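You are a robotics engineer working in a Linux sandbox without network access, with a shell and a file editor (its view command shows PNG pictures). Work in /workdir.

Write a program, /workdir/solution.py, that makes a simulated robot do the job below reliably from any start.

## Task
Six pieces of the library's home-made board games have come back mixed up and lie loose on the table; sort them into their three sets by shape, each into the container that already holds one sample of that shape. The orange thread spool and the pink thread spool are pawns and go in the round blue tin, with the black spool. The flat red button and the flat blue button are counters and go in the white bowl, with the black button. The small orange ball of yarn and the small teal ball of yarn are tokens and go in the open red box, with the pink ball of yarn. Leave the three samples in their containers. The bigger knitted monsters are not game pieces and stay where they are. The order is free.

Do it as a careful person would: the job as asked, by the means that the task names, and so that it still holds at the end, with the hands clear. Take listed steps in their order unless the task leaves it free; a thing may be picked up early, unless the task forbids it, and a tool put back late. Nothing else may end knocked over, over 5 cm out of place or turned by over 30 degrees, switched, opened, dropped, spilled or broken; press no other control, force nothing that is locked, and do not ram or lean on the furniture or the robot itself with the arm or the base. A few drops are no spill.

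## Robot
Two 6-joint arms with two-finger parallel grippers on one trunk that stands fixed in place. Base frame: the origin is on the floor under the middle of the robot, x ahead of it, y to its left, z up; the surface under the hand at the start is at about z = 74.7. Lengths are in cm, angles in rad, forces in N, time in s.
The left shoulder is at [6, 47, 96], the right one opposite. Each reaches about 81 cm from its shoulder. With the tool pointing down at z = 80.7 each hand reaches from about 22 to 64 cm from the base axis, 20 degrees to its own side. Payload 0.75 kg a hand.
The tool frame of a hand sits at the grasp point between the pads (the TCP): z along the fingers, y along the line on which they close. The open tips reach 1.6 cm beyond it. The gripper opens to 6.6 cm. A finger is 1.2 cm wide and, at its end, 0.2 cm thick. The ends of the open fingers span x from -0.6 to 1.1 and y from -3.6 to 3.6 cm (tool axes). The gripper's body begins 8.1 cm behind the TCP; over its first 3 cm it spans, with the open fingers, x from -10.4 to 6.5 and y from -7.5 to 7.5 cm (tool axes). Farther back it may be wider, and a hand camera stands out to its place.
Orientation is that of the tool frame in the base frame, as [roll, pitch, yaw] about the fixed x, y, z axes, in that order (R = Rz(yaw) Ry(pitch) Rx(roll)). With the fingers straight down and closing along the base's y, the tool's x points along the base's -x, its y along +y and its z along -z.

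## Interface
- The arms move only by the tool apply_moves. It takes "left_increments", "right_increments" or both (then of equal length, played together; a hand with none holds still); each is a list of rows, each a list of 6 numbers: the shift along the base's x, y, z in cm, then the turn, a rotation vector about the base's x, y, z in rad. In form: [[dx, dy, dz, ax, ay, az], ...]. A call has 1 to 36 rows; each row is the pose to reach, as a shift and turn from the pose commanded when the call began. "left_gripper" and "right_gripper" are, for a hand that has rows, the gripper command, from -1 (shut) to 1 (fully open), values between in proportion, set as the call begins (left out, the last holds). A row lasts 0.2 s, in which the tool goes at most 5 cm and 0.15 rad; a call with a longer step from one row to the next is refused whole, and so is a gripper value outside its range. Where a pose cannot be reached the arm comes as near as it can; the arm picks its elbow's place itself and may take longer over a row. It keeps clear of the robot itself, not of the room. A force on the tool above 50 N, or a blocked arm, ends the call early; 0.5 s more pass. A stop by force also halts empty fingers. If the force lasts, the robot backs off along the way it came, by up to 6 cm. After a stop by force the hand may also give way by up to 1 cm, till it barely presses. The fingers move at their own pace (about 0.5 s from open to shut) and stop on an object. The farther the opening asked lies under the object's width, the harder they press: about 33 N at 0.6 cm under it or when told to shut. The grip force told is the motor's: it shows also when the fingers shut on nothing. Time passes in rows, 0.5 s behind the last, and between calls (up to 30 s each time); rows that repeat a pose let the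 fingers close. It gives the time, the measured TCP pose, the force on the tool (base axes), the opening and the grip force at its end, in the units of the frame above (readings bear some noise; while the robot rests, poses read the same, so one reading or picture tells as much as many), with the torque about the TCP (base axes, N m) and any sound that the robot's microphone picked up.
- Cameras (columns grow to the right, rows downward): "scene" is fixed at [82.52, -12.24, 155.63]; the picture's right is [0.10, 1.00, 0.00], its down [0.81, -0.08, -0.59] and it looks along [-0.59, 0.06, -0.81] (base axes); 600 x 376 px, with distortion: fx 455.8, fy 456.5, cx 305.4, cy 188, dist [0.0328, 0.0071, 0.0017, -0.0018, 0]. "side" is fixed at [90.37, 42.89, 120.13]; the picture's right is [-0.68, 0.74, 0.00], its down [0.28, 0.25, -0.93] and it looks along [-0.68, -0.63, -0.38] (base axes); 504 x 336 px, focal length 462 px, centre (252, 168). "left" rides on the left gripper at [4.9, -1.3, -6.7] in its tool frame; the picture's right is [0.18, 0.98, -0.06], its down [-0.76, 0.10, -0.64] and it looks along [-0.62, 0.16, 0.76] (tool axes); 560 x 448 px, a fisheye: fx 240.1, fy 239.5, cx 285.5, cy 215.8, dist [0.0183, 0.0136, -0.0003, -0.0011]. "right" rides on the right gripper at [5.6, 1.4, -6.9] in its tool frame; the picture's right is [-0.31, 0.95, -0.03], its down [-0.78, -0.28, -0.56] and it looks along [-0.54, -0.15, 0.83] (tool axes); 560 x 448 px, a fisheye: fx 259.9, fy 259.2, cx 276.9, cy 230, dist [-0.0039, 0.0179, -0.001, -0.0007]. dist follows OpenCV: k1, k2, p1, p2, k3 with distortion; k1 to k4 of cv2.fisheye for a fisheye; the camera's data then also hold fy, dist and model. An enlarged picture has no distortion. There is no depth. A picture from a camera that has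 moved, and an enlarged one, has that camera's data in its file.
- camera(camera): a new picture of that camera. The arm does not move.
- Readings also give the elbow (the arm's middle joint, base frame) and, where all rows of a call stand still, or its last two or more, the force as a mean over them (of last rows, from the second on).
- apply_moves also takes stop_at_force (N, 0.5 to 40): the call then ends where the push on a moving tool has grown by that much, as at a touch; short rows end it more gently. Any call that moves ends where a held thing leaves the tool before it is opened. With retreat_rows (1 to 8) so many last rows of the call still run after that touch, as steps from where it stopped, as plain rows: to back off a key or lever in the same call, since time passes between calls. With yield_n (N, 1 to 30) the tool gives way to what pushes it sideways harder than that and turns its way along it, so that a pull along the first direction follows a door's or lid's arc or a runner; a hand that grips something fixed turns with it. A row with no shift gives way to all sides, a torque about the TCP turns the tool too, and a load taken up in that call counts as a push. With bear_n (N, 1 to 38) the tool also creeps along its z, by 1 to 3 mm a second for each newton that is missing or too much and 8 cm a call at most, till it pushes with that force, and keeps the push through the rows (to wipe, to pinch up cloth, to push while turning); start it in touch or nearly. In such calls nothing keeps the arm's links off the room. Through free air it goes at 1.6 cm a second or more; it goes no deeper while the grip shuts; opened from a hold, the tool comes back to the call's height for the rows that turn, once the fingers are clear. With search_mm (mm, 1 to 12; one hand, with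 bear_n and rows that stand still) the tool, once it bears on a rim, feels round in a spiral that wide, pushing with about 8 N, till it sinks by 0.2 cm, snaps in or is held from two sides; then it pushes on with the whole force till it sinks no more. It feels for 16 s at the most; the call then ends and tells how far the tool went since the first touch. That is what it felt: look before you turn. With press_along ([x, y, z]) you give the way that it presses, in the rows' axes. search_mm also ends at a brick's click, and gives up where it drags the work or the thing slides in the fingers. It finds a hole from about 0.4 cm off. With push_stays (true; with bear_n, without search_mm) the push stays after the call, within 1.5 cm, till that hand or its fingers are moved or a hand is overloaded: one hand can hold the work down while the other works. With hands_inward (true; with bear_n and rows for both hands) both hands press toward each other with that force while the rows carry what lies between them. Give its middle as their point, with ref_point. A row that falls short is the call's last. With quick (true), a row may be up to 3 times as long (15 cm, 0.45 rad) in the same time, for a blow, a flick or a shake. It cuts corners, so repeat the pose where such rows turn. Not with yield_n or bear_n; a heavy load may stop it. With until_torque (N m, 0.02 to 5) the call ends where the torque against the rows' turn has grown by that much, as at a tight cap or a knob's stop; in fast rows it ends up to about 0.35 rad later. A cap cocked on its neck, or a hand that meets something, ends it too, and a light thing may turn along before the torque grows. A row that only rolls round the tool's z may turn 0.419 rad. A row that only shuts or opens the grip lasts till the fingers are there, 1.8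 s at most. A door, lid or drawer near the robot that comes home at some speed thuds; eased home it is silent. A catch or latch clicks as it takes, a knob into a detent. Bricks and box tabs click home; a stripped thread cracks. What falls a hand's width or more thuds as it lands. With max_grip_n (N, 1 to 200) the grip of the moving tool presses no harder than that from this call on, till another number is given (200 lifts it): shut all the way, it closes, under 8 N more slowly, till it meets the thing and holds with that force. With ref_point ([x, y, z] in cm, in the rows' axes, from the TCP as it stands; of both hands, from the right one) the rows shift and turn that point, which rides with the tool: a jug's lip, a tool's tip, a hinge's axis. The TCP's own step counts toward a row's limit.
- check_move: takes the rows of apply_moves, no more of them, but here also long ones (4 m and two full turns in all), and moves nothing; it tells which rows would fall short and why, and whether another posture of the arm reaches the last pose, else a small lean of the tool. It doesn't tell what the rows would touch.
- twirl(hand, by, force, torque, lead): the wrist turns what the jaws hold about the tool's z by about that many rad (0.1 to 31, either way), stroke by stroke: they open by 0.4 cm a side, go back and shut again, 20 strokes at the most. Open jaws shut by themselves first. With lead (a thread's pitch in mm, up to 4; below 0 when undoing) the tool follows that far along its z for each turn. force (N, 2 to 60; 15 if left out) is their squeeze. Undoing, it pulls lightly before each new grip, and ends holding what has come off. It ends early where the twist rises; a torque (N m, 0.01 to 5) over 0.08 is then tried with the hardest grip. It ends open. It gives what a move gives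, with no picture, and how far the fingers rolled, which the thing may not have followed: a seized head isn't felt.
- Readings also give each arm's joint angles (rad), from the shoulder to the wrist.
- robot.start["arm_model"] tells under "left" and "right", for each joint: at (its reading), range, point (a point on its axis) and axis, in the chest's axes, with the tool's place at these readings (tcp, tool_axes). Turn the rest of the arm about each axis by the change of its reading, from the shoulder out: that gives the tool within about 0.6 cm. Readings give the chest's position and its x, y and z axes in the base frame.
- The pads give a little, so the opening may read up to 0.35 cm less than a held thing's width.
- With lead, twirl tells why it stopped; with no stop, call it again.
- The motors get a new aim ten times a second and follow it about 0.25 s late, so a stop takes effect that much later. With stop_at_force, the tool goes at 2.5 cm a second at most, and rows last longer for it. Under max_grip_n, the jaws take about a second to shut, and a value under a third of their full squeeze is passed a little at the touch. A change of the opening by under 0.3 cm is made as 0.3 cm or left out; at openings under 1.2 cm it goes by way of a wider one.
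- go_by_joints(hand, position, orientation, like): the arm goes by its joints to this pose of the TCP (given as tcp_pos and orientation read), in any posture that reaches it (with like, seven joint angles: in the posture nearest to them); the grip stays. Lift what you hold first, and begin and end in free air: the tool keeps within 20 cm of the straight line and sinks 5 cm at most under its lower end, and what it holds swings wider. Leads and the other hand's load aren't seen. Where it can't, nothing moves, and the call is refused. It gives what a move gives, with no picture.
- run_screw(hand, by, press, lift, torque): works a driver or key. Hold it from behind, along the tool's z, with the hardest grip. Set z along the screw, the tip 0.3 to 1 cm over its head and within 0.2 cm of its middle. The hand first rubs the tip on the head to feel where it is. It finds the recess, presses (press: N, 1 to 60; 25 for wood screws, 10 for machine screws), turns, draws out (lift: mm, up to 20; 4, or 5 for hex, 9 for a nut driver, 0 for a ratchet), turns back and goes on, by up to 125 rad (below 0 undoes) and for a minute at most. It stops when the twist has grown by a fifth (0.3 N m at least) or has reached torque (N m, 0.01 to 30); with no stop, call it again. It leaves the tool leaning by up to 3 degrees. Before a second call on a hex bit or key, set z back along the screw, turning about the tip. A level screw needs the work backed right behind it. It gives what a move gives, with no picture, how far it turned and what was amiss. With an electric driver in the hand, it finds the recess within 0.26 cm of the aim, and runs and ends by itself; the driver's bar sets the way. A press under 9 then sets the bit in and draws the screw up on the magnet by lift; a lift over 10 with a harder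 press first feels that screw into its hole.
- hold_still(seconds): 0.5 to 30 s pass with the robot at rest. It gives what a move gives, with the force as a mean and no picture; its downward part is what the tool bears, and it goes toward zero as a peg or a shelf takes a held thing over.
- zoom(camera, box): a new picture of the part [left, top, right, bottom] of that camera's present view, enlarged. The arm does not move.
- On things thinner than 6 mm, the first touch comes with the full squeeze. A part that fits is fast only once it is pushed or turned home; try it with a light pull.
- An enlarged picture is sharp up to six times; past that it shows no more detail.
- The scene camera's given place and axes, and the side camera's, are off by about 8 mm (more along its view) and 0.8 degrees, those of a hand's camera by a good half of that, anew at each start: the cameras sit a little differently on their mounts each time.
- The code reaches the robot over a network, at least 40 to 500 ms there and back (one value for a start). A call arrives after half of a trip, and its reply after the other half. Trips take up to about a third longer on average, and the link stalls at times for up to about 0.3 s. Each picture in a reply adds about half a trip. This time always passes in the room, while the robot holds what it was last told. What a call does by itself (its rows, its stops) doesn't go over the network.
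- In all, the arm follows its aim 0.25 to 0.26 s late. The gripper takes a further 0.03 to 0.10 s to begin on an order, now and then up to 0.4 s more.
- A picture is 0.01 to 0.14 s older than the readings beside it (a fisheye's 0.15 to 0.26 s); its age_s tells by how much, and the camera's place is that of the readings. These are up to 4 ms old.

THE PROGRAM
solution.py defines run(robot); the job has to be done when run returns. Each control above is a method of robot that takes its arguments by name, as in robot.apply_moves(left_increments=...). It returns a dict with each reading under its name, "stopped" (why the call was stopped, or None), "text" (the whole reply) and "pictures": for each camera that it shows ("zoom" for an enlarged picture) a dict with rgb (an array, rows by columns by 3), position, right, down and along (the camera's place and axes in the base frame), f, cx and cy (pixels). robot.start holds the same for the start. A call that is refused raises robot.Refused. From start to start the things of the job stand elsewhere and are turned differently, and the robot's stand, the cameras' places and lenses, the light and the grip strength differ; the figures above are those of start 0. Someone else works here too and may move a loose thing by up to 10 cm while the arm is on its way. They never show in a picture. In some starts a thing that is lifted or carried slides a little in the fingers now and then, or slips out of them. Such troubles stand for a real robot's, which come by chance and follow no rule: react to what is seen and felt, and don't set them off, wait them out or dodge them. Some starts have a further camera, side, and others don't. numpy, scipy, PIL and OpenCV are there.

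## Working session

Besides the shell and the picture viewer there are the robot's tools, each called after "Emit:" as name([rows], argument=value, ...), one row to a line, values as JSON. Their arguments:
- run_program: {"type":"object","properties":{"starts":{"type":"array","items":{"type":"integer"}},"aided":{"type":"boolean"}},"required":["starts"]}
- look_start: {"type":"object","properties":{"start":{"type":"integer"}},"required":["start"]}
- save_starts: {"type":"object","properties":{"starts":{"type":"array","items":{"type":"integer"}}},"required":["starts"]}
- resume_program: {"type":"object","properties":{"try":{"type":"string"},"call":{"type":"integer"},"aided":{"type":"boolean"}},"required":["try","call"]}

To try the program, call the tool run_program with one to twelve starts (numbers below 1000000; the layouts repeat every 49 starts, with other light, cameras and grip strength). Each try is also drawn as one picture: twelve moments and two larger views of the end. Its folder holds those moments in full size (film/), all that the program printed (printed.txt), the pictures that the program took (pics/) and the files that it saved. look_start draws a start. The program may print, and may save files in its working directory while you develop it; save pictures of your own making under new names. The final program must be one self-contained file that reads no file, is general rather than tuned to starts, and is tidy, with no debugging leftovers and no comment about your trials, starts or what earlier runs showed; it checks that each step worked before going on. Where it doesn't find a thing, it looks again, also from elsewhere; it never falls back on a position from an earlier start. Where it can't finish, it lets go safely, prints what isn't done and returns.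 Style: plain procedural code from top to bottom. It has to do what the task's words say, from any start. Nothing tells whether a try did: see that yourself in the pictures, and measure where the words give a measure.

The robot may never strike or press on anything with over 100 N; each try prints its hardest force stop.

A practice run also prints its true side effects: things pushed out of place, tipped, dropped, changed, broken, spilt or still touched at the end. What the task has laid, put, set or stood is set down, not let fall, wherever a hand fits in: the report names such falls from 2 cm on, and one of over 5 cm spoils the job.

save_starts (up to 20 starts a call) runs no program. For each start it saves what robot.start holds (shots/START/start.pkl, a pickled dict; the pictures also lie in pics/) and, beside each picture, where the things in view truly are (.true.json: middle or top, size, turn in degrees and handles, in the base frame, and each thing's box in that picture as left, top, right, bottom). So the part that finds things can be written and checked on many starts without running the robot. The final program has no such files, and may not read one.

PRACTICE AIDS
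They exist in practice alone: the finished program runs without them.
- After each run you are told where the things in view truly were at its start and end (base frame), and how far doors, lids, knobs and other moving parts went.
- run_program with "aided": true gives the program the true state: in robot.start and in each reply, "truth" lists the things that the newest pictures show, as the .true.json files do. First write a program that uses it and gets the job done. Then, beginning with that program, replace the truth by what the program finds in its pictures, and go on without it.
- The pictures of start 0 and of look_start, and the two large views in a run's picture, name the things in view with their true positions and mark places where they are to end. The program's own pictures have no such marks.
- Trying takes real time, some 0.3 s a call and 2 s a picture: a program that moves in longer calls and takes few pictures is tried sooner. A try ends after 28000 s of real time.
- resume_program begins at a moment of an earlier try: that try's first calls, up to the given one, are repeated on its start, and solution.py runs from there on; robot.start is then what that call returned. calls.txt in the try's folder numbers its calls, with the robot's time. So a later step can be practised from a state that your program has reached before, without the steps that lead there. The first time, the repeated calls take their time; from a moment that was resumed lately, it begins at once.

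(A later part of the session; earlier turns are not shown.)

```bash
cd /workdir && cat parts/d_arm.py parts/e_look.py
```

```text
# ---------------------------------------------------------------- arms

def make_arm(start, hand):
    """What is known of an arm. "error" holds its joints' offsets and a shift of its base."""
    model = start["arm_model"][hand]
    points = np.array(model["point"]) + start["chest position"]
    tcp = np.array(model["tcp"]) + start["chest position"]
    shoulder, elbow, wrist = points[[1, 3, 5]]
    pos, rot = read_pose(start, hand)
    view = make_view(start["pictures"][hand])
    mount = {"pos": (view["pos"] - pos) @ rot, "axes": view["axes"] @ rot}
    forward = (elbow - shoulder) @ unit((wrist - shoulder) * [1, 1, 0])
    upper_tilt = np.arctan2(forward, elbow[2] - shoulder[2])
    return {"hand": hand, "axes": np.array(model["axis"]), "points": points, "angles": np.array(model["at"]),
            "shoulder": shoulder, "upper": np.linalg.norm(elbow - shoulder), "fore": np.linalg.norm(wrist - elbow),
            "wrist": -TIP - UP * np.linalg.norm(tcp - wrist),
            "tilt limit": upper_tilt + model["range"][1][1] - model["at"][1],
            "given mount": mount, "mount": mount, "error": np.zeros(9), "load": None}


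def read_pose(reading, hand):
    rot = Rotation.from_euler("xyz", reading[hand + "_orientation"]).as_matrix()
    return np.array(reading[hand + "_tcp_pos"]) + rot @ TIP, rot


def jacobian(arm, reading):
    """How each entry of the arm's error shifts and turns the hand in the posture that was read."""
    tip = read_pose(reading, arm["hand"])[0]
    rot, shift, rows = np.eye(3), np.zeros(3), []
    for axis, point, angle in zip(arm["axes"], arm["points"], reading[arm["hand"] + "_joint angles"] - arm["angles"]):
        if axis.any():
            rows.append(np.append(np.cross(rot @ axis, tip - rot @ point - shift), rot @ axis))
            joint = turn(axis * angle)
            rot, shift = rot @ joint, shift + rot @ (point - joint @ point)
    return np.vstack([rows, np.eye(3, 6)])


def pose(world, arm):
    """Best estimate of where the hand truly is."""
    pos, rot = read_pose(world["reading"], arm["hand"])
    error = arm["error"] @ jacobian(arm, world["reading"])
    return pos + error[:3], turn(error[3:]) @ rot


def jaw_width(world, arm):
    return world["reading"][arm["hand"] + "_width"]


def bearing(arm, pos):
    return np.arctan2(pos[1] - arm["shoulder"][1], pos[0] - arm["shoulder"][0])


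def reach_margin(arm, pos, rot):
    """Roughly how many cm the arm has to spare at one or many poses; negative if out of reach."""
    wrist = pos + rot @ arm["wrist"] - arm["shoulder"] - arm["error"][6:]
    out, length = np.hypot(wrist[..., 0], wrist[..., 1]), np.linalg.norm(wrist, axis=-1)
    cosine = (arm["upper"] ** 2 + length ** 2 - arm["fore"] ** 2) / (2 * arm["upper"] * length)
    tilt = np.arctan2(out, wrist[..., 2]) - np.arccos(np.clip(cosine, -1, 1))
    elbow = np.stack([np.sin(tilt) * wrist[..., 0] / out, np.sin(tilt) * wrist[..., 1] / out, np.cos(tilt)], -1)
    bend = np.arccos(np.clip(((wrist - arm["upper"] * elbow) * rot[..., 2]).sum(-1) / arm["fore"], -1, 1))
    return np.min([arm["upper"] + arm["fore"] - 1.3 - length, 15 * (arm["tilt limit"] - 0.03 - tilt),
                   15 * (2.1 - bend), 15 * (bend - 0.3), out - 16], 0)


def leaned_into_reach(arm, pos, rot):
    """The orientation, with the tips leaning away from the shoulder as far as the reach demands."""
    axis = heading(bearing(arm, pos) - np.pi / 2)
    options = turn(np.outer(np.arange(0, 0.9, 0.02), axis)) @ rot
    margins = reach_margin(arm, pos, options)
    return options[np.argmax(np.minimum(margins, 0))]


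def move(world, arm, path, width=None, step=3.0, rest=1):
    """Lead the hand through the poses of path; width sets the jaws. True if nothing stopped it."""
    hand = arm["hand"]
    read_pos, read_rot = read_pose(world["reading"], hand)
    true_pos, true_rot = pose(world, arm)
    rows = [(read_pos - read_rot @ TIP, read_rot)]
    for pos, rot in path:
        rot = read_rot @ true_rot.T @ rot
        last_tcp, last_rot = rows[-1]
        shift = pos + read_pos - true_pos - rot @ TIP - last_tcp
        rotvec = Rotation.from_matrix(rot @ last_rot.T).as_rotvec()
        count = int(max(np.linalg.norm(shift) / step, np.linalg.norm(rotvec) / 0.14)) + 1
        rows += [(last_tcp + shift * part, turn(rotvec * part) @ last_rot) for part in np.arange(1, count + 1) / count]
    rows += rows[-1:] * rest
    for first in range(0, len(rows) - 1, 36):
        tcp, rot = rows[first]
        order = {hand + "_increments": [np.append(p - tcp, Rotation.from_matrix(r @ rot.T).as_rotvec()).tolist()
                                        for p, r in rows[first + 1:first + 37]]}
        if width is not None:
            order[hand + "_gripper"] = float(np.clip(2 * width / OPEN - 1, -1, 1))
        world["reading"] = world["robot"].apply_moves(**order)
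        if world["reading"]["stopped"]:
            return False
    return True


def shift_hand(world, arm, shift, **options):
    pos, rot = pose(world, arm)
    return move(world, arm, [(pos + shift, rot)], **options)


def set_jaws(world, arm, width):
    return move(world, arm, [], width=width, rest=4)


def settle(world, arm, pos, rot, tolerance=0.2):
    """Go straight to a nearby pose and correct for the joints' lag. True if the hand got there."""
    for _ in range(3):
        if not move(world, arm, [(pos, rot)], step=1.5):
            return False
        miss = pose(world, arm)[0] - pos
        if np.linalg.norm(miss * [1, 1, 0.6]) < tolerance:
            break
    return np.linalg.norm(miss) < 1.2


def touch_down(world, arm, depth):
    """Lower the hand in short steps till it is held up, then ease off. True if it touched."""
    start, rot = pose(world, arm)
    stalled = 0
    for _ in range(int(depth / 0.2) + 3):
        before, push = pose(world, arm)[0], world["reading"][arm["hand"] + "_force"][2]
        if start[2] - before[2] > depth or not move(world, arm, [(np.append(start[:2], before[2] - 0.3), rot)]):
            return False
        sunk = before[2] - pose(world, arm)[0][2]
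        stalled = stalled + 1 if sunk < 0.12 else 0
        if stalled > 1 or (stalled and world["reading"][arm["hand"] + "_force"][2] > push + 3):
            return shift_hand(world, arm, UP * 0.25 * stalled, rest=0)
    return False


# ---------------------------------------------------------------- clearance

def hand_points(arm, width):
    """Points on the underside of the hand: fingers, rail, housing and camera."""
    def plate(xs, ys, z):
        return [[x, y, z] for x in xs for y in ys]

    x, y, z = arm["mount"]["pos"]
    return np.vstack([finger_points(width, -1), finger_points(width, 1),
                      plate((-2.4, 0, 2.0), np.linspace(-7.5, 7.5, 11), -8.8),
                      plate((-3.8, 3.0), np.linspace(-7.5, 7.5, 7), -11.2),
                      plate(np.linspace(-10.8, -4, 6), (-2.4, 0, 2.4), -11.0),
                      plate((x - 0.7, x + 0.7), (y - 0.9, y + 0.9), z + 0.3),
                      plate((2.5, x + 1.5), (y - 0.9, y + 0.9), z - 1.0)])


def piece_points(piece):
    """Points on the underside of a piece, from its middle."""
    shape = shape_of(piece["name"])
    ring = RADIUS[shape] * circle(12)
    if piece["axis"] is not None:
        along, across = heading(piece["axis"]), heading(piece["axis"] + np.pi / 2)
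        end = ring[:, :1] * across + ring[:, 1:2] * UP
        return np.vstack([end + side * along * HEIGHT[shape] / 2 for side in (-1, 1)])
    if shape == "ball":
        return np.vstack([ring, 0.7 * (ring - UP * HEIGHT[shape] / 2), -UP * HEIGHT[shape] / 2])
    return np.vstack([ring + side * UP * HEIGHT[shape] / 2 for side in (-1, 1)])


def outside(container, points):
    """How far points lie outside a container's rim, seen from above."""
    local = (points - container["pos"]) @ turn(UP * container["yaw"])[:, :2]
    if container["kind"] != "box":
        return np.linalg.norm(local, axis=-1) - container["size"]
    beyond = np.abs(local) - container["size"]
    return np.linalg.norm(np.maximum(beyond, 0), axis=-1) + np.minimum(beyond.max(-1), 0)


def container_at(world, pos):
    return next((kind for kind, container in world["containers"].items() if outside(container, pos) < -0.5), None)


def obstacles(world, points, ignore=None, within=None):
    """For each thing, the points' horizontal distance from it and the height of its top."""
    for kind, container in world["containers"].items():
        top, away = world["table"] + container["height"], outside(container, points)
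        if kind == within:
            away = -away - 0.2
            if kind == "bowl":
                away = away - 0.22 * np.maximum(top - points[..., 2], 0) ** 2
        yield away, top
    for name, piece in world["pieces"].items():
        if name != ignore:
            shape = shape_of(name)
            lying = piece["axis"] is not None
            radius, half = (2.5, RADIUS[shape]) if lying else (RADIUS[shape], HEIGHT[shape] / 2)
            yield flat_distance(points, piece["pos"]) - radius, piece["pos"][2] + half


def clearance(world, points, ignore=None, within=None):
    """Least distance from each set of points to the things; it holds for a descent from above, too."""
    gaps = []
    for away, top in obstacles(world, points, ignore, within):
        above = points[..., 2] - top
        gap = np.hypot(np.maximum(away, 0), np.maximum(above, 0)) + np.minimum(np.maximum(away, above), 0)
        gaps.append(gap.min(-1))
    return np.min(gaps, 0)


def safe_height(world, arm, pos, rot):
    """Height of the fingertips at which the hand and its load pass over everything near pos."""
    points = hand_points(arm, OPEN)
    if arm["load"] is not None:
        points = np.vstack([hand_points(arm, jaw_width(world, arm)), arm["load"]])
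    points = points @ rot.T
    height = world["table"] + (7.0 if arm["load"] is None else 2.5) - points[:, 2].min()
    for away, top in obstacles(world, points + pos):
        height = max(height, np.max((top + 1.8 - points[:, 2])[away < 2.5], initial=0))
    return height


def route(world, start, end):
    """Points along a short way from start to end that passes round, not over, other containers."""
    others = [container for container in world["containers"].values()
              if min(outside(container, start), outside(container, end)) > 0]
    across = unit(np.cross(end - start, UP))
    best, least = None, np.inf
    for part in (0.5, 0.25, 0.75):
        for offset in (0, 3, -3, 6, -6, 9, -9, 12, -12):
            via = start + (end - start) * part + across * offset
            way = np.vstack([np.linspace(a, b, int(flat_distance(a, b) / 2.5) + 2)[1:]
                             for a, b in ((start, via), (via, end))])
            cost = flat_distance(start, via) + flat_distance(via, end)
            cost += sum(3 * np.clip(2.5 - outside(container, way), 0, 3).sum() for container in others)
            if cost < least - 0.01:
                best, least = way, cost
    return best


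def travel(world, arm, pos, yaw, lean, width=None):
    """Rise clear of things, cross over to pos and come down on it. True if nothing stopped the hand."""
    start, rot = pose(world, arm)
    ahead = bearing(arm, start)
    start_yaw = ahead + (np.arctan2(-rot[0, 1], rot[1, 1]) - ahead + np.pi) % (2 * np.pi) - np.pi
    start_lean = np.arcsin(rot[:, 2] @ heading(start_yaw))
    if arm["load"] is None:
        way = np.linspace(start, pos, int(max(flat_distance(start, pos) / 3.3, abs(yaw - start_yaw) / 0.25)) + 2)
    else:
        way = np.vstack([start, route(world, start, pos)])
        way[1:-1, 2] = 0
    parts = np.linspace(0, 1, len(way))
    rots = [orientation(start_yaw + (yaw - start_yaw) * part, start_lean + (lean - start_lean) * part) for part in parts]
    rots[0] = rot
    heights = [safe_height(world, arm, point, rot) + 1.5 for point, rot in zip(way, rots)]
    heights = np.maximum(ndimage.maximum_filter1d(heights, 3), way[:, 2])
    heights[-2:] = np.maximum(heights[-2:], pos[2] + 2)
    way[:, 2] = heights
    path = [(point, leaned_into_reach(arm, point, rot)) for point, rot in zip(way, rots)]
    if not move(world, arm, path[:1], step=2.0, rest=0) if heights[0] > start[2] + 3 else False:
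        return False
    return (move(world, arm, path, width, step=4.0 if arm["load"] is None else 3.0, rest=0)
            and move(world, arm, [(pos, leaned_into_reach(arm, pos, rots[-1]))], step=2.0, rest=2))


def park(world, arm):
    """Put the hand high up in front of its own shoulder."""
    pos = np.append(arm["shoulder"][:2] + [27, 0], world["table"] + 27)
    if np.linalg.norm(pose(world, arm)[0] - pos) > 8:
        travel(world, arm, pos, 0.0, 0.0)


def make_room(world, arm):
    for other in world["arms"]:
        if other is not arm:
            park(world, other)


# ---------------------------------------------------------------- looking

def placed(view, error, mount=None):
    """The view with its camera's pose corrected for the error of its arm, or of its fixed stand."""
    pos, rot = view["read pose"]
    error = error @ view["jacobian"]
    pos, rot = pos + error[:3], turn(error[3:]) @ rot
    if mount is None:
        return {**view, "pos": pos, "axes": rot.T}
    return {**view, "pos": pos + rot @ mount["pos"], "axes": mount["axes"] @ rot.T}


def corrected(world, view):
    """The view under the present calibration, with its masks."""
    arm = view["arm"]
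    if arm is None:
        view = placed(view, world["fixed"][view["camera"]])
        mask_view(view)
    else:
        view = placed(view, arm["error"], arm["mount"])
        mask_view(view, arm["mount"], arm["load"])
    return view


def take_view(world, camera, picture=None):
    view = make_view(picture or world["robot"].camera(camera=camera)["pictures"][camera])
    arm = next((arm for arm in world["arms"] if arm["hand"] == camera), None)
    view.update({"camera": camera, "arm": arm, "read pose": (view["pos"], view["axes"].T), "jacobian": np.eye(6)})
    if arm:
        rot = view["axes"].T @ arm["given mount"]["axes"]
        view.update({"read pose": (view["pos"] - rot @ arm["given mount"]["pos"], rot),
                     "jacobian": jacobian(arm, world["reading"]), "width": jaw_width(world, arm)})
    return corrected(world, view)


def view_from_above(world, arm, target, distance, swing=0.0):
    """Move the hand so that its camera has a free view of target, and take a picture."""
    yaw, lean = bearing(arm, target) + swing, 0.1
    target = np.append(target[:2], world["table"])
    target = target - heading(bearing(arm, target)) * max(flat_distance(target, arm["shoulder"]) - 62, 0)
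    pos = target - orientation(yaw, lean) @ (arm["mount"]["pos"] + distance * unit(np.array([-0.2, 0, 1])))
    make_room(world, arm)
    travel(world, arm, pos, yaw, lean, OPEN)
    return take_view(world, arm["hand"])


def agreed_sightings(sightings, spread):
    """For each name, the group of (view, sighting) pairs that agree best on its place."""
    groups = {}
    for name in {seen["name"] for _, seen in sightings}:
        same = [pair for pair in sightings if pair[1]["name"] == name]
        options = [[pair for pair in same if flat_distance(pair[1]["pos"], seen["pos"]) < spread
                    and (pair[1]["axis"] is None) == (seen["axis"] is None)] for _, seen in same]
        groups[name] = max(options, key=lambda group: sum((seen["score"] - 0.5) ** 2 for _, seen in group))
    return groups


def calibrate(world, views, centre, spread):
    """Fit the arms' and cameras' errors and the table's height so that all views agree on the pieces."""
    sightings = [(view, seen) for view in views for seen in find_pieces(view, world["table"], centre, 42)
                 if seen["axis"] is None and seen["score"] > 0.65]
    groups = sorted(agreed_sightings(sightings, spread).items())
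    marks = np.array([np.median([seen["mark"] for _, seen in group], 0) - UP * world["table"] for _, group in groups])
    observed = []
    for view in views:
        pairs = [(index, project(view, seen["mark"])) for index, (_, group) in enumerate(groups)
                 for other, seen in group if other is view]
        if pairs:
            observed.append((view, [index for index, _ in pairs], np.array([pixel for _, pixel in pairs])))
    if not observed:
        return
    doubt = {"table": [2.0],
             "marks": np.ravel([[10, 10, 0.05 * HEIGHT[shape_of(name)]] for name, _ in groups])}
    for camera in world["fixed"]:
        doubt[camera] = [0.9] * 3 + [0.012] * 3
    for arm in world["arms"]:
        doubt[arm["hand"]] = [0.014] * 3 + [0.06] * 3 + [1.0] * 3 + [0.008] * 3
    ends = np.cumsum([len(sigmas) for sigmas in doubt.values()])
    scale = np.concatenate(list(doubt.values()))

    def unpack(x):
        return dict(zip(doubt, np.split(x * scale, ends)))

    def mount_of(arm, values):
        rot = turn(values[arm["hand"]][9:])
        return {"pos": rot @ arm["fitted mount"]["pos"], "axes": arm["fitted mount"]["axes"] @ rot.T}

    def residuals(x):
        values = unpack(x)
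        points = marks + values["marks"].reshape(-1, 3) + UP * (TABLE_GUESS + values["table"])
        misses = []
        for view, indices, pixels in observed:
            mount = view["arm"] and mount_of(view["arm"], values)
            misses.append((project(placed(view, values[view["camera"]][:9], mount), points[indices]) - pixels).ravel())
        misses = np.concatenate(misses) / 0.7
        return np.append(misses / (1 + (misses / 2) ** 2) ** 0.3, x)

    values = unpack(least_squares(residuals, np.zeros(len(scale)), max_nfev=60).x)
    world["table"] = TABLE_GUESS + values["table"][0]
    for camera in world["fixed"]:
        world["fixed"][camera] = values[camera]
    for arm in world["arms"]:
        arm.update(error=values[arm["hand"]][:9], mount=mount_of(arm, values))


def locate_container(world, kind, views, centre, half):
    """Find a container within half of centre and note it, with what lies in it. True if it was seen."""
    old = world["containers"].get(kind)
    rough = find_container(views, kind, world["table"], centre, half, 0.4, old and [old["size"]])
    if rough["score"] < (0.2 if old and flat_distance(rough["pos"], old["pos"]) < 1.5 else 0.33):
        return False
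    sizes = [old["size"]] if old else rough["size"] + np.linspace(-0.3, 0.3, 7)
    yaws = rough["yaw"] + np.linspace(-0.08, 0.08, 9) if kind == "box" else None
    new = find_container(views, kind, world["table"], rough["pos"], 0.75, 0.15, sizes, yaws)
    if old:
        for piece in world["pieces"].values():
            if container_at(world, piece["pos"]) == kind:
                piece["pos"] = piece["pos"] + new["pos"] - old["pos"]
    else:
        name = SAMPLE[kind]
        middle = new["pos"] + UP * (FLOOR[kind] + HEIGHT[shape_of(name)] / 2)
        world["pieces"][name] = {"name": name, "pos": middle, "axis": None}
    world["containers"][kind] = new
    return True


def survey(world):
    """Find the work in the first pictures, then look it over with the hands and calibrate on it."""
    views = [take_view(world, camera, picture) for camera, picture in world["robot"].start["pictures"].items()]
    ahead = np.mean([arm["shoulder"] for arm in world["arms"]], 0) + [45, 0, 0]
    places = [max((find_container([view], kind, world["table"], ahead, 100, 0.6) for view in views),
                  key=lambda fit: fit["score"])["pos"] for kind in ("box", "tin")]
    centre = world["centre"] = np.mean(places, 0)
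    sightings = [(view, seen) for view in views for seen in find_pieces(view, world["table"], centre, 32)
                 if seen["axis"] is None and seen["name"] in PIECES]
    places += [group[0][1]["pos"] for _, group in sorted(agreed_sightings(sightings, 6).items())]
    world["arms"] = [arm for arm in world["arms"] if flat_distance(places, arm["shoulder"]).min() < 68]
    views = []
    for arm in world["arms"]:
        near = [place for place in places if flat_distance(place, arm["shoulder"]) < 68]
        near.sort(key=lambda place: flat_distance(place, arm["shoulder"]))
        stations = [0.75 * near[round(index)] + 0.25 * np.mean(near, 0) for index in np.linspace(0, len(near) - 1, 6)]
        own = [view_from_above(world, arm, station, distance, swing) for station, distance, swing
               in zip(stations, (33, 24, 33, 26, 34, 26), (0.0, 0.5, -0.5, 0.0, 0.4, -0.3))]
        arm["mount"] = arm["fitted mount"] = fit_mount(own, arm["given mount"])
        views += own
        park(world, arm)
    views += [take_view(world, camera) for camera in world["fixed"]]
    for spread in (7.0, 1.5):
        calibrate(world, [corrected(world, view) for view in views], centre, spread)
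    views = [corrected(world, view) for view in views]
    for kind in CONTAINERS:
        locate_container(world, kind, views, centre, 35)
    sightings = [(view, seen) for view in views for seen in find_pieces(view, world["table"], centre, 42)]
    for name, group in agreed_sightings(sightings, 1.5).items():
        best = max((seen for _, seen in group), key=lambda seen: seen["score"])
        if name in PIECES and (len(group) > 1 or best["score"] > 0.7):
            world["pieces"][name] = {**best, "pos": np.median([seen["pos"] for _, seen in group], 0)}
    world["on table"] = np.array([piece["pos"][:2] for piece in world["pieces"].values()], np.float32)


def note_pieces(world, view, centre, floor=0.0):
    """Update the pieces' places from a hand's view near centre; returns the names that it shows."""
    shown = set()
    for seen in find_pieces(view, world["table"] + floor, centre, 15):
        name, known = seen["name"], world["pieces"].get(seen["name"])
        if name in shown or name == world["held"]:
            continue
        stayed = known and flat_distance(seen["pos"], known["pos"]) < 2 and (seen["axis"] is None) == (known["axis"] is None)
        taken = any(other["name"] != name and other["name"].split()[0] == name.split()[0]
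                    and flat_distance(other["pos"], seen["pos"]) < 2 for other in world["pieces"].values())
        around = project(view, seen["pos"] + np.array([2.2 * circle(12), 1.5 * circle(12) + 3 * UP]))
        whole = sample(view["clear"], around).min() > 0.5 and unit(view["pos"] - seen["pos"])[2] > 0.65
        if stayed or (name in PIECES and seen["score"] > 0.72 and not taken and (whole or seen["axis"] is None)):
            world["pieces"][name] = seen
            shown.add(name)
    return shown


def nearest_arm(world, pos):
    return min(world["arms"], key=lambda arm: flat_distance(pos, arm["shoulder"]))


def search_stations(world, last):
    """Places to look at for a lost thing: where it was last, round there, then all over the work."""
    stations = [last, last, *(last + 11 * circle(4)), *(world["centre"] + 24 * circle(8))]
    return [(nearest_arm(world, station), station, (0.0, 0.9, -0.5)[index % 3])
            for index, station in enumerate(stations)
            if 24 < flat_distance(station, nearest_arm(world, station)["shoulder"]) < 78]


def search_piece(world, name, last):
    """Look for a piece from several places. True if it was found."""
    world["pieces"].pop(name, None)
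    for arm, station, swing in search_stations(world, last):
        if name in note_pieces(world, view_from_above(world, arm, station, 25, swing), station):
            return True
    return False


def search_container(world, kind):
    """Look for a container from several places. True if it was found."""
    last = world["containers"][kind]["pos"] if kind in world["containers"] else world["centre"]
    return any(locate_container(world, kind, [view_from_above(world, arm, station, 33, swing)], station, 20)
               for arm, station, swing in search_stations(world, last))
```

```bash
cd /workdir && cat parts/f_plan.py parts/g_act.py dev/suffix.py dev/build.sh
```

```text
# ---------------------------------------------------------------- planning

def best_pose(arm, gaps, positions, rots, yaws, enough):
    """Index and worth of the candidate pose with the best mix of clearance, reach and ease."""
    reach = np.minimum(reach_margin(arm, positions, rots), reach_margin(arm, positions + 4 * UP, rots))
    swing = np.abs(yaws - bearing(arm, positions.T))
    worth = np.minimum(gaps, enough) + 0.05 * np.minimum(gaps, 3) - 0.1 * swing - 0.15 * np.clip(2 - reach, 0, 2)
    worth[(reach < 0) | (swing > MAX_SWING)] = -np.inf
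    index = np.argmax(worth)
    return index, worth[index]


def plan_grasp(world, arm, piece, lean):
    """Best grasp of a piece with the given lean."""
    shape = shape_of(piece["name"])
    if piece["axis"] is None:
        yaws = bearing(arm, piece["pos"]) + np.linspace(-MAX_SWING, MAX_SWING, 37)
    else:
        yaws = piece["axis"] + np.pi * np.arange(-2, 2)
    rots = np.array([orientation(yaw, lean) for yaw in yaws])
    raised = piece["pos"][2] - world["table"] - 1.0 if shape == "spool" and piece["axis"] is None else 0.0
    positions = piece["pos"] + UP * raised + rots[:, :, 2] * GRIP_DEPTH[shape]
    plans = []
    for spare in (2.4, 1.6, 1.0):
        width = 2 * RADIUS[shape] + spare
        points = np.vstack([hand_points(arm, width)] + [finger_points(width - spare, side) for side in (-1, 1)])
        gaps = clearance(world, positions[:, None] + points @ rots.transpose(0, 2, 1), piece["name"],
                         container_at(world, piece["pos"]))
        index, worth = best_pose(arm, gaps, positions, rots, yaws, 0.4 + spare / 2)
        plans.append({"pos": positions[index], "rot": rots[index], "yaw": yaws[index], "lean": lean,
                      "width": width, "gap": gaps[index], "worth": worth - LEAN_COST[shape] * lean})
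    return max(plans, key=lambda plan: plan["worth"])


def plan_release(world, arm, piece, grasp, goal):
    """Best pose in which to let a grasped piece go; goal is a container's kind or a point on the table."""
    shape = shape_of(piece["name"])
    kind = goal if isinstance(goal, str) else None
    centre = world["containers"][kind]["pos"] if kind else goal
    middle = (piece["pos"] - grasp["pos"]) @ grasp["rot"]
    load = middle + piece_points(piece) @ grasp["rot"]
    width = 2 * RADIUS[shape] + (0.7 if kind == "box" else 1.0 if kind else 2.0)
    floor = world["table"] + FLOOR.get(kind, 0.0)
    around = world
    spots = np.zeros((1, 3))
    if kind == "bowl":
        inside = [name for name, other in world["pieces"].items() if container_at(world, other["pos"]) == kind]
        floor += HEIGHT["button"] * len(inside)
        around = {**world, "pieces": {name: other for name, other in world["pieces"].items()
                                      if shape_of(name) != "button"}}
    elif kind:
        spots = np.array([[side * out, across, 0] for side in (1, -1) for out in np.arange(3.0, 5.1, 0.25)
                          for across in (0, -1, 1)])
    turns = (world["containers"][kind]["yaw"] if kind else 0) + np.arange(-24, 19) * np.pi / 12
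    plans = []
    for lean in LEANS:
        if abs(lean - grasp["lean"]) > (LEAN_CHANGE[shape] if kind or shape == "ball" else 0):
            continue
        yaws = np.repeat(turns, len(spots))
        rots = np.repeat([orientation(yaw, lean) for yaw in turns], len(spots), 0)
        positions = centre + np.vstack([spots @ turn(UP * yaw).T for yaw in turns]) - rots @ middle
        lowest = (rots[0] @ middle)[2] - HEIGHT[shape] / 2 if shape == "ball" else (load @ rots[0].T)[:, 2].min()
        hand, body = hand_points(arm, width) @ rots.transpose(0, 2, 1), load @ rots.transpose(0, 2, 1)
        for drop in (0.3, 0.7, 1.1, 1.5) if kind == "box" or piece["axis"] is not None else (0.3,):
            positions[:, 2] = floor + drop - lowest
            gaps = np.minimum(clearance(around, positions[:, None] + hand, piece["name"], kind),
                              clearance(around, positions[:, None] + body, piece["name"], kind) + 0.2)
            index, worth = best_pose(arm, gaps, positions, rots, yaws, 1.3)
            plans.append({"pos": positions[index].copy(), "rot": rots[index], "yaw": yaws[index], "lean": lean,
                          "width": width, "gap": gaps[index], "middle": middle, "load": load, "drop": drop,
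                          "worth": worth - 0.15 * lean - 0.1 * drop ** 2})
    return max(plans, key=lambda plan: plan["worth"])


def plan_transfer(world, arm, piece, goal):
    """Best grasp and release for one arm to bring a piece to goal, or None if it is out of reach."""
    shape = shape_of(piece["name"])
    grasps = [plan_grasp(world, arm, piece, lean) for lean in LEANS if lean <= GRASP_LEAN[shape]]
    grasps = sorted((grasp for grasp in grasps if grasp["worth"] > -np.inf), key=lambda grasp: -grasp["worth"])
    plans = []
    for grasp in grasps[:1] if shape == "ball" else grasps:
        release = plan_release(world, arm, piece, grasp, goal)
        worth = min(grasp["worth"], release["worth"]) + 0.2 * (grasp["worth"] + release["worth"])
        if worth > -np.inf:
            plans.append({"arm": arm, "name": piece["name"], "goal": goal, "grasp": grasp, "release": release,
                          "worth": worth, "gap": min(grasp["gap"], release["gap"])})
    return max(plans, key=lambda plan: plan["worth"], default=None)


def free_spot(world, name, arms):
    """A free place on the table, among the work, that the given arms reach well."""
    spots = grid(np.append(world["centre"][:2], world["table"]), 35, 1.0).reshape(-1, 3)
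    area = cv2.convexHull(world["on table"])
    depth = np.array([cv2.pointPolygonTest(area, (x, y), True) for x, y, _ in spots])
    room = np.min([away - 0.35 * (top - world["table"]) for away, top in obstacles(world, spots, name)], 0)
    far = np.max([flat_distance(spots, arm["shoulder"]) for arm in arms], 0)
    worth = np.minimum(room, 4.5) - 0.4 * np.maximum(far - 56, 0) + 0.3 * np.minimum(depth, 4) - 100 * (depth < -0.5)
    return spots[np.argmax(worth)]


def plan_piece(world, name):
    """The next transfer of a piece: straight home, or else to where the other arm can take it."""
    piece, home = world["pieces"][name], HOME[shape_of(name)]
    plans = [plan_transfer(world, arm, piece, home) for arm in world["arms"]]
    direct = max(filter(None, plans), key=lambda plan: plan["worth"], default=None)
    if direct and (direct["release"]["gap"] > 0.4 or name in world["relayed"]):
        return direct
    spot = free_spot(world, name, world["arms"])
    plans = [plan_transfer(world, arm, piece, spot) for arm in world["arms"]]
    return max(filter(None, plans), key=lambda plan: plan["worth"], default=direct)


# ---------------------------------------------------------------- picking and placing

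def holding(world, arm):
    return jaw_width(world, arm) > 0.2


def pick(world, plan):
    """Take a piece under visual control; returns the plan as carried out, or None if it isn't held."""
    arm, name = plan["arm"], plan["name"]
    shape = shape_of(name)
    make_room(world, arm)
    grasp, expected = plan["grasp"], world["pieces"][name]
    offset = grasp["pos"] - expected["pos"]
    floor = FLOOR.get(container_at(world, expected["pos"]), 0.0)
    hover = grasp["pos"] + 6.5 * UP
    hover[2] = max(hover[2], safe_height(world, arm, hover, grasp["rot"]))
    travel(world, arm, hover, grasp["yaw"], grasp["lean"], grasp["width"])
    for above in (3.0, 1.2, None) if shape == "button" else (3.0, None):
        if name not in note_pieces(world, take_view(world, arm["hand"]), expected["pos"], floor):
            search_piece(world, name, expected["pos"])
            return None
        piece = world["pieces"][name]
        if flat_distance(piece["pos"], expected["pos"]) > 1.5 or (piece["axis"] is None) != (expected["axis"] is None):
            return None
        target = piece["pos"] + offset
        if above and not settle(world, arm, target + above * UP, grasp["rot"], 0.4):
            return None
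    if not settle(world, arm, target + (0.6 * UP if shape == "button" else 0), grasp["rot"]):
        return None
    if shape == "button":
        touch_down(world, arm, 1.8)
    set_jaws(world, arm, 0.0)
    if jaw_width(world, arm) < RADIUS[shape]:
        set_jaws(world, arm, grasp["width"])
        return None
    world["held"], arm["load"] = name, plan["release"]["load"]
    return {**plan, "piece": world["pieces"].pop(name), "grasp": {**grasp, "pos": target}}


def bring_over(world, plan):
    """Carry the held piece over its goal and check the goal's place; returns the release, or None."""
    arm, goal = plan["arm"], plan["goal"]
    release = plan_release(world, arm, plan["piece"], plan["grasp"], goal)
    for attempt in range(5):
        if release["worth"] == -np.inf:
            return None
        hover = np.append(release["pos"][:2], safe_height(world, arm, release["pos"], release["rot"]) + attempt)
        if not travel(world, arm, hover, release["yaw"], release["lean"]) or not holding(world, arm):
            return None
        view = take_view(world, arm["hand"])
        if not isinstance(goal, str):
            note_pieces(world, view, goal)
            if plan_release(world, arm, plan["piece"], plan["grasp"], goal)["gap"] > release["gap"] - 0.5:
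                return release
            goal = free_spot(world, plan["name"], world["arms"])
        else:
            old = world["containers"][goal]
            seen = locate_container(world, goal, [view], old["pos"], 12)
            if not seen:
                locate_container(world, goal, [take_view(world, camera) for camera in world["fixed"]], old["pos"], 14)
            new = world["containers"][goal]
            twist = abs((new["yaw"] - old["yaw"] + np.pi / 4) % (np.pi / 2) - np.pi / 4)
            if (seen or attempt > 1) and flat_distance(new["pos"], old["pos"]) < 1.2 and twist < 0.07:
                return {**release, "pos": release["pos"] + new["pos"] - old["pos"]}
        release = plan_release(world, arm, plan["piece"], plan["grasp"], goal)
    return None


def set_down(world, plan, release):
    """Lower the held piece, let it go and withdraw. True if it was still held when the jaws opened."""
    arm, pos, rot = plan["arm"], release["pos"], release["rot"]
    kind = container_at(world, pos)
    to_touch = kind in ("tin", None) and release["drop"] < 0.5
    start = pose(world, arm)[0][2] - pos[2]
    for above, tolerance in ((start - 1.0, 0.35), (0.5 * start, 0.3), (0.6 if to_touch else 0.0, 0.25)):
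        if not settle(world, arm, pos + above * UP, leaned_into_reach(arm, pos + above * UP, rot), tolerance):
            break
    if not holding(world, arm) or pose(world, arm)[0][2] > pos[2] + 1.8:
        return False
    if to_touch:
        touch_down(world, arm, 1.7)
    set_jaws(world, arm, max(release["width"], jaw_width(world, arm) + 0.7))
    arm["load"] = None
    for above in (3.0, start + 1.5):
        move(world, arm, [(pos + above * UP, leaned_into_reach(arm, pos + above * UP, rot))], step=1.5, rest=2)
    return True


def transfer(world, plan):
    """Pick a piece, bring it to its goal and see where it has ended up."""
    plan = pick(world, plan)
    if plan is None:
        return
    arm, name = plan["arm"], plan["name"]
    goals = [plan["goal"]] * 2 + [free_spot(world, name, [arm]), plan["piece"]["pos"]]
    for goal in goals:
        release = bring_over(world, {**plan, "goal": goal})
        if release and set_down(world, plan, release):
            place = release["pos"] + release["rot"] @ release["middle"] - UP * release["drop"]
            world["held"], world["pieces"][name] = None, {**plan["piece"], "pos": place}
            if not isinstance(goal, str):
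                world["relayed"].add(name)
            set_jaws(world, arm, OPEN)
            if name not in note_pieces(world, take_view(world, arm["hand"]), place, FLOOR.get(container_at(world, place), 0.0)):
                search_piece(world, name, place)
            return
        set_jaws(world, arm, 0.0)
        if not holding(world, arm):
            break
    print(f"The {name} slipped from the fingers; looking for it.")
    world["held"] = arm["load"] = None
    search_piece(world, name, pose(world, arm)[0])


def unsorted(world):
    return [name for name in PIECES if name not in world["pieces"]
            or container_at(world, world["pieces"][name]["pos"]) != HOME[shape_of(name)]]


def sort_pieces(world):
    """Transfer pieces, the freest first, till all are home or their attempts are used up."""
    attempts = dict.fromkeys(PIECES, 0)
    while True:
        plans = []
        for name in sorted(unsorted(world), key=lambda name: attempts[name] // 3):
            if name in world["pieces"] and attempts[name] < MAX_ATTEMPTS and HOME[shape_of(name)] in world["containers"]:
                plans += filter(None, [plan_piece(world, name)])
                if plans and plans[-1]["grasp"]["gap"] > 1.0 and isinstance(plans[-1]["goal"], str):
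                    plans = plans[-1:]
                    break
        if not plans:
            return
        plan = max(plans, key=lambda plan: min(plan["grasp"]["gap"], 1.0))
        attempts[plan["name"]] += 1
        transfer(world, plan)


def run(robot):
    start = robot.start
    world = {"robot": robot, "reading": start, "table": TABLE_GUESS,
             "arms": [make_arm(start, hand) for hand in ("right", "left")],
             "fixed": {camera: np.zeros(6) for camera in ("scene", "side") if camera in start["pictures"]},
             "containers": {}, "pieces": {}, "held": None, "relayed": set()}
    survey(world)
    for kind in CONTAINERS:
        if kind not in world["containers"]:
            search_container(world, kind)
    for name in PIECES:
        if name not in world["pieces"]:
            search_piece(world, name, world["centre"])
    sort_pieces(world)
    for arm in world["arms"]:
        park(world, arm)
    left = unsorted(world)
    print("Not sorted: " + ", ".join(left) + "." if left else "All six pieces are sorted.")


# ======== development harness
import pickle as _pk, traceback as _tb, time as _tm
np.set_printoptions(precision=2, suppress=True, linewidth=200)
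_N = [0]
class _Rec:
    def __init__(s, robot): s.r = robot; s.start = robot.start; s.Refused = robot.Refused; s.log = [('start', {}, robot.start)]
    def __getattr__(s, n):
        def f(**k):
            r = getattr(s.r, n)(**k); s.log.append((n, k, r)); _N[0] = len(s.log) - 1
            extra = [l for l in r['text'].split('\n') if n == 'apply_moves' and not l.startswith(('t:', 'left_', 'right_', 'chest', 'left joints', 'right joints'))]
            if extra: print('  #%d !!' % _N[0], ' / '.join(extra)[:260])
            return r
        return f
def _wrap(name, before=None, after=None):
    g = globals(); f = g[name]
    def w(*a, **k):
        if before: print('#%d' % _N[0], name, before(*a, **k))
        r = f(*a, **k)
        if after: print('  #%d' % _N[0], name, after(r, *a, **k))
        return r
    g[name] = w
def _pl(p): return '%s yaw %.2f lean %.2f w %.1f gap %.2f' % (p['pos'], p['yaw'], p['lean'], p['width'], p['gap']) + (' drop %.1f' % p['drop'] if 'drop' in p else '')
def _pc(w, n): p = w['pieces'][n]; return '%s%s%s %.2f' % (n, p['pos'], '' if p['axis'] is None else ' LYING %.2f' % p['axis'], p.get('score', 0))
_wrap('survey', after=lambda r, w: 'table %.2f\n' % w['table'] + '\n'.join('   %s q %s t %s mount %s' % (a['hand'], np.degrees(a['error'][:6]), a['error'][6:], a['mount']['pos'] - a['given mount']['pos']) for a in w['arms']) + '\n   ' + '; '.join(_pc(w, n) for n in w['pieces']))
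_wrap('locate_container', after=lambda r, w, k, *a: '%s %s' % (k, r) + (' {pos} size {size:.2f} yaw {yaw:.2f} score {score:.2f}'.format(**w['containers'][k]) if r else ''))
_wrap('transfer', before=lambda w, p: 't=%.0f %s %s -> %s\n   grasp %s\n   release %s' % (w['reading']['t'], p['arm']['hand'], _pc(w, p['name']), p['goal'], _pl(p['grasp']), _pl(p['release'])))
_wrap('note_pieces', after=lambda r, w, v, c, *a: '; '.join(_pc(w, n) for n in sorted(r, key=lambda n: flat_distance(w['pieces'][n]['pos'], c))[:2]))
_wrap('pick', after=lambda r, w, p: '%s width %.2f at %s' % (r is not None, jaw_width(w, p['arm']), pose(w, p['arm'])[0]))
_wrap('touch_down', after=lambda r, w, a, d: '%s h %.2f F %s' % (r, pose(w, a)[0][2] - w['table'], w['reading'][a['hand'] + '_force']))
_wrap('set_down', after=lambda r, w, p, rel: '%s %s' % (r, _pl(rel)))
_wrap('search_piece', before=lambda w, n, l: '%s %s' % (n, l), after=lambda r, *a: r)
_wrap('search_container', before=lambda w, k: k, after=lambda r, *a: r)
_settle = settle
def settle(w, a, pos, rot, *t):
    n = _N[0]; r = _settle(w, a, pos, rot, *t); p, R = pose(w, a)
    if not r or _N[0] - n > 2: print('  #%d settle' % _N[0], r, _N[0] - n, 'miss', p - pos, np.degrees(Rotation.from_matrix(R @ rot.T).as_rotvec()))
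    return r
_run = run
def run(robot):
    rec = _Rec(robot); t0 = _tm.process_time()
    try: _run(rec)
    except Exception: print(_tb.format_exc())
    print('cpu %.0f' % (_tm.process_time() - t0))
    if not hasattr(robot, 'replay'): _pk.dump(rec.log, open('log.pkl', 'wb'))
cd /workdir; cat parts/*.py > dev/sol.py; cat dev/sol.py dev/suffix.py > dev/soldev.py
if [ "$1" = clean ]; then cp dev/sol.py solution.py; elif [ "$1" = dev ]; then cp dev/soldev.py solution.py; fi
```

```bash
cd /workdir && ls runs/005_start0 runs/005_start0/pics | head -120 && cut -c1-220 runs/005_start0/printed.txt | head -120
```

```text
runs/005_start0:
calls.txt
film
film.png
pics
printed.txt
solution.py

runs/005_start0/pics:
000_left.json
000_left.png
000_right.json
000_right.png
000_scene.json
000_scene.png
000_side.json
000_side.png
006_right.json
006_right.png
010_right.json
010_right.png
014_right.json
014_right.png
017_right.json
017_right.png
021_right.json
021_right.png
024_right.json
024_right.png
031_left.json
031_left.png
034_left.json
034_left.png
038_left.json
038_left.png
041_left.json
041_left.png
045_left.json
045_left.png
048_left.json
048_left.png
052_scene.json
052_scene.png
053_side.json
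053_side.png
057_left.json
057_left.png
060_left.json
060_left.png
070_left.json
070_left.png
092_left.json
092_left.png
098_right.json
098_right.png
102_right.json
102_right.png
113_right.json
113_right.png
116_right.json
116_right.png
127_right.json
127_right.png
130_right.json
130_right.png
141_right.json
141_right.png
143_right.json
143_right.png
151_right.json
151_right.png
154_right.json
154_right.png
165_right.json
165_right.png
168_right.json
168_right.png
178_right.json
178_right.png
180_right.json
180_right.png
182_right.json
182_right.png
193_right.json
193_right.png
201_right.json
201_right.png
204_right.json
204_right.png
207_right.json
207_right.png
209_right.json
209_right.png
220_right.json
220_right.png
232_right.json
232_right.png
236_right.json
236_right.png
238_right.json
238_right.png
247_right.json
247_right.png
250_right.json
250_right.png
258_right.json
258_right.png
262_right.json
262_right.png
272_right.json
272_right.png
274_right.json
274_right.png
282_right.json
282_right.png
286_right.json
286_right.png
296_right.json
296_right.png
300_right.json
  #44 locate_container box True [ 49.45 -25.3   74.64] size 6.36 yaw 1.48 score 0.73
  #44 locate_container tin True [52.15  9.9  74.64] size 8.02 yaw 0.00 score 0.79
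  #44 locate_container bowl True [52.65 -8.35 74.64] size 5.18 yaw 0.00 score 0.68
  #44 survey table 74.64
   right q [ 0.22  0.33 -0.65  0.22 -0.59 -3.08] t [-0.34  0.09  0.15] mount [-0.56 -0.16  0.09]
   left q [-0.46  0.24 -0.56  0.78  3.44 -2.59] t [0.78 0.34 0.  ] mount [-0.07 -0.22  0.45]
   pink ball[ 49.45 -25.3   76.29] 0.00; black spool[52.15  9.9  77.09] 0.00; black button[52.65 -8.35 75.56] 0.00; orange spool[35.03  6.43 76.69] 0.93; orange ball[34.92 -6.24 76.09] 1.00; teal ball[43.8  -5.83 76.09] 
#44 transfer t=63 left orange spool[35.03  6.43 76.69] 0.93 -> tin
   grasp [35.17  6.22 77.08] yaw -0.95 lean 0.36 w 5.3 gap 3.60
   release [55.33  6.72 77.78] yaw -0.79 lean 0.36 w 3.9 gap 1.44 drop 0.3
  #47 note_pieces orange spool[35.08  6.38 76.74] 0.92; blue button[35.52  0.95 74.81] 0.96
  #50 note_pieces orange spool[35.12  6.35 76.64] 0.95; blue button[35.52  0.97 74.81] 0.93
  #53 settle True 3 miss [-0.09  0.08 -0.4 ] [ 0.31  0.1  -0.09]
  #54 pick True width 2.45 at [35.14  6.19 76.64]
  #58 locate_container tin True [52.3   9.6  74.64] size 8.02 yaw 0.00 score 0.49
  #63 settle True 3 miss [-0.17  0.03 -0.42] [ 0.07  0.43 -0.23]
  #72 touch_down True h 2.30 F [-11.0, 9.2, 3.6]
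  #75 set_down True [55.48  6.42 77.78] yaw -0.79 lean 0.36 w 3.9 gap 1.44 drop 0.3
  #77 note_pieces orange spool[55.26  6.67 76.99] 0.84; teal ball[43.97 -5.62 76.39] 0.87
#77 transfer t=119 right orange ball[34.92 -6.24 76.09] 1.00 -> box
   grasp [34.92 -6.24 75.34] yaw 0.95 lean 0.00 w 5.6 gap 3.02
   release [ 53.36 -25.66  77.06] yaw -0.09 lean 0.24 w 3.9 gap 0.85 drop 1.5
  #82 note_pieces orange ball[34.89 -6.23 76.09] 0.97; blue button[35.33  1.06 74.81] 1.00
  #85 note_pieces orange ball[34.88 -6.24 76.09] 0.92; blue button[35.38  1.05 74.81] 0.95
  #88 settle True 3 miss [-0.06 -0.31 -0.43] [-0.6   0.39 -0.15]
  #90 pick False width 5.60 at [34.85 -6.55 74.9 ]
#90 transfer t=155 right orange ball[34.88 -6.24 76.09] 0.92 -> box
   grasp [34.88 -6.24 75.34] yaw 0.95 lean 0.00 w 5.6 gap 3.05
   release [ 53.36 -25.66  77.06] yaw -0.09 lean 0.24 w 3.9 gap 0.85 drop 1.5
  #94 note_pieces orange ball[34.99 -6.3  76.09] 0.99; blue button[35.26  1.01 74.81] 0.99
  #97 note_pieces orange ball[35.02 -6.27 76.09] 0.92; blue button[35.41  1.1  74.81] 0.83
  #100 settle True 3 miss [ 0.   -0.06 -0.02] [0.01 0.04 0.1 ]
  #102 pick False width 5.58 at [35.02 -6.36 75.3 ]
#102 transfer t=188 right orange ball[35.02 -6.27 76.09] 0.92 -> box
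   grasp [35.02 -6.27 75.34] yaw 0.95 lean 0.00 w 5.6 gap 2.96
   release [ 53.36 -25.66  77.06] yaw -0.09 lean 0.24 w 3.9 gap 0.85 drop 1.5
  #106 note_pieces orange ball[35.01 -6.38 76.09] 1.00; blue button[35.36  1.05 74.81] 0.92
  #109 note_pieces orange ball[35.05 -6.3  76.09] 0.94; blue button[35.44  1.16 74.81] 0.83
  #112 settle True 3 miss [ 0.05 -0.01 -0.17] [0.02 0.05 0.02]
  #114 pick False width 5.53 at [35.22 -6.19 75.29]
#114 transfer t=217 right teal ball[43.97 -5.62 76.39] 0.87 -> box
   grasp [43.97 -5.62 75.64] yaw -0.07 lean 0.00 w 5.6 gap 1.83
   release [ 53.36 -25.66  77.06] yaw -0.09 lean 0.24 w 3.9 gap 0.84 drop 1.5
  #118 note_pieces teal ball[43.76 -5.88 76.09] 0.98; orange ball[35.02 -6.38 76.09] 0.98
  #120 note_pieces teal ball[43.66 -5.93 76.09] 0.96; orange ball[35.01 -6.42 76.09] 0.96
  #123 pick False width 5.60 at [43.71 -5.88 75.03]
#123 transfer t=245 right teal ball[43.66 -5.93 76.09] 0.96 -> box
   grasp [43.66 -5.93 75.34] yaw -0.19 lean 0.00 w 5.6 gap 2.28
   release [ 53.36 -25.66  77.06] yaw -0.09 lean 0.24 w 3.9 gap 0.88 drop 1.5
  #127 note_pieces teal ball[43.7  -5.93 76.09] 0.98; orange ball[34.98 -6.35 76.09] 0.98
  #130 note_pieces teal ball[43.71 -5.98 76.09] 0.98; orange ball[34.97 -6.34 76.09] 0.97
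  #133 settle True 3 miss [ 0.03 -0.16 -0.3 ] [-0.12  0.14  0.12]
  #135 pick False width 5.56 at [43.84 -6.12 75.14]
#135 transfer t=279 right teal ball[43.71 -5.98 76.09] 0.98 -> box
   grasp [43.71 -5.98 75.34] yaw -0.19 lean 0.00 w 5.6 gap 2.23
   release [ 53.36 -25.66  77.06] yaw -0.09 lean 0.24 w 3.9 gap 0.89 drop 1.5
  #139 note_pieces teal ball[43.73 -6.07 76.09] 0.98; orange ball[34.98 -6.37 76.09] 0.98
  #142 note_pieces teal ball[43.77 -6.1  76.09] 0.97; orange ball[35.04 -6.39 76.09] 1.00
  #145 settle True 3 miss [-0.02 -0.06 -0.13] [-0.24 -0.07  0.07]
  #147 pick False width 5.54 at [43.72 -6.03 75.13]
#147 transfer t=308 right red button[ 38.34 -15.78  74.81] 0.66 -> bowl
   grasp [ 38.34 -15.78  74.71] yaw 0.00 lean 0.00 w 4.6 gap 1.68
   release [52.67 -8.33 76.37] yaw 0.79 lean 0.24 w 3.2 gap 1.11 drop 0.3
  #151 note_pieces red button[ 38.4  -15.71  74.81] 0.98; pink spool[ 35.93 -24.44  76.69] 0.91
  #153 note_pieces red button[ 38.38 -15.75  74.81] 1.00; pink spool[ 35.83 -24.56  76.69] 0.90
  #155 note_pieces red button[ 38.38 -15.77  74.81] 1.00; pink spool[ 35.85 -24.65  76.69] 0.92
  #160 touch_down True h 0.27 F [-3.6, -4.4, 6.6]
  #161 pick True width 2.03 at [ 38.53 -15.81  74.9 ]
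  #165 locate_container bowl True [52.65 -8.35 74.64] size 5.18 yaw 0.00 score 0.53
  #171 set_down True [52.67 -8.33 76.37] yaw 0.79 lean 0.24 w 3.2 gap 1.11 drop 0.3
  #173 note_pieces red button[52.58 -8.38 75.56] 1.00; teal ball[43.82 -6.28 76.84] 1.00
#173 transfer t=344 right blue button[35.28  1.19 74.81] 0.99 -> bowl
   grasp [35.28  1.19 74.71] yaw 1.02 lean 0.00 w 4.6 gap 4.06
   release [52.67 -8.33 76.72] yaw 0.79 lean 0.24 w 3.2 gap 1.26 drop 0.3
  #176 note_pieces blue button[35.38  1.   74.81] 1.00; orange ball[35.11 -6.43 76.09] 0.98
  #178 note_pieces blue button[35.33  0.89 74.81] 1.00; orange ball[35.07 -6.5  76.09] 0.99
  #180 note_pieces blue button[35.45  1.02 74.81] 1.00; orange ball[35.15 -6.5  76.09] 1.00
  #183 settle True 3 miss [ 0.05  0.02 -0.34] [ 0.28  0.03 -0.06]
  #186 touch_down True h 0.21 F [-1.0, -3.6, 1.2]
  #187 pick True width 2.03 at [35.37  0.98 74.85]
  #191 locate_container bowl True [52.8  -8.2  74.64] size 5.18 yaw 0.00 score 0.55
  #200 set_down True [52.82 -8.18 76.72] yaw 0.79 lean 0.24 w 3.2 gap 1.26 drop 0.3
  #202 note_pieces blue button[53.16 -8.09 75.56] 1.00; teal ball[43.79 -6.29 76.84] 1.00
#202 transfer t=378 right orange ball[35.15 -6.5  76.09] 1.00 -> box
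   grasp [35.15 -6.5  75.34] yaw 0.82 lean 0.00 w 5.6 gap 2.80
   release [ 53.36 -25.66  77.06] yaw -0.09 lean 0.24 w 3.9 gap 0.89 drop 1.5
  #205 note_pieces orange ball[35.08 -6.39 76.09] 0.98; teal ball[43.79 -5.95 76.09] 0.98
  #207 note_pieces orange ball[34.97 -6.45 76.09] 0.95; teal ball[43.59 -5.87 76.09] 0.97
  #211 pick False width 5.58 at [34.83 -6.47 75.26]
#211 transfer t=402 right orange ball[34.97 -6.45 76.09] 0.95 -> box
   grasp [34.97 -6.45 75.34] yaw 0.95 lean 0.00 w 5.6 gap 2.87
   release [ 53.36 -25.66  77.06] yaw -0.09 lean 0.24 w 3.9 gap 0.85 drop 1.5
  #215 note_pieces orange ball[35.01 -6.29 76.09] 0.95
  #218 note_pieces orange ball[34.98 -6.28 76.09] 0.96
  #221 pick False width 5.54 at [35.08 -6.27 75.49]
#221 transfer t=426 right orange ball[34.98 -6.28 76.09] 0.96 -> box
   grasp [34.98 -6.28 75.34] yaw 0.95 lean 0.00 w 5.6 gap 2.79
   release [ 53.36 -25.66  77.06] yaw -0.09 lean 0.24 w 3.9 gap 0.85 drop 1.5
  #225 note_pieces orange ball[34.92 -6.32 76.09] 0.97
  #228 settle True 3 miss [-0.13 -0.09 -0.3 ] [-0.34  0.34  0.18]
  #229 note_pieces orange ball[34.95 -6.29 76.09] 0.93
  #232 settle True 3 miss [0.12 0.08 0.12] [ 0.18 -0.29 -0.18]
  #234 pick False width 5.56 at [34.89 -6.28 75.34]
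#234 transfer t=453 right teal ball[43.59 -5.87 76.09] 0.97 -> box
   grasp [43.59 -5.87 75.34] yaw -0.19 lean 0.00 w 5.6 gap 2.49
   release [ 53.36 -25.66  77.06] yaw -0.09 lean 0.24 w 3.9 gap 0.88 drop 1.5
  #238 note_pieces teal ball[43.67 -6.08 76.09] 0.98; orange ball[34.78 -6.38 76.09] 0.98
  #240 note_pieces teal ball[43.65 -6.11 76.09] 0.96; orange ball[34.83 -6.36 76.09] 0.99
  #243 pick False width 5.58 at [43.58 -6.26 75.03]
#243 transfer t=479 right teal ball[43.65 -6.11 76.09] 0.96 -> box
   grasp [43.65 -6.11 75.34] yaw -0.20 lean 0.00 w 5.6 gap 2.44
   release [ 53.36 -25.66  77.06] yaw -0.09 lean 0.24 w 3.9 gap 0.89 drop 1.5
  #247 note_pieces teal ball[43.67 -6.13 76.09] 0.99; orange ball[34.78 -6.39 76.09] 0.98
  #250 settle True 3 miss [-0.15 -0.1  -0.18] [-0.33  0.25 -0.03]
  #251 note_pieces teal ball[43.72 -6.16 76.09] 0.96; orange ball[34.82 -6.39 76.09] 0.97
  #254 settle True 3 miss [-0.1  -0.21 -0.4 ] [-0.43  0.57 -0.1 ]
  #256 pick False width 5.53 at [43.62 -6.37 74.94]
#256 transfer t=510 right teal ball[43.72 -6.16 76.09] 0.96 -> box
   grasp [43.72 -6.16 75.34] yaw -0.20 lean 0.00 w 5.6 gap 2.38
   release [ 53.36 -25.66  77.06] yaw -0.09 lean 0.24 w 3.9 gap 0.89 drop 1.5
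```

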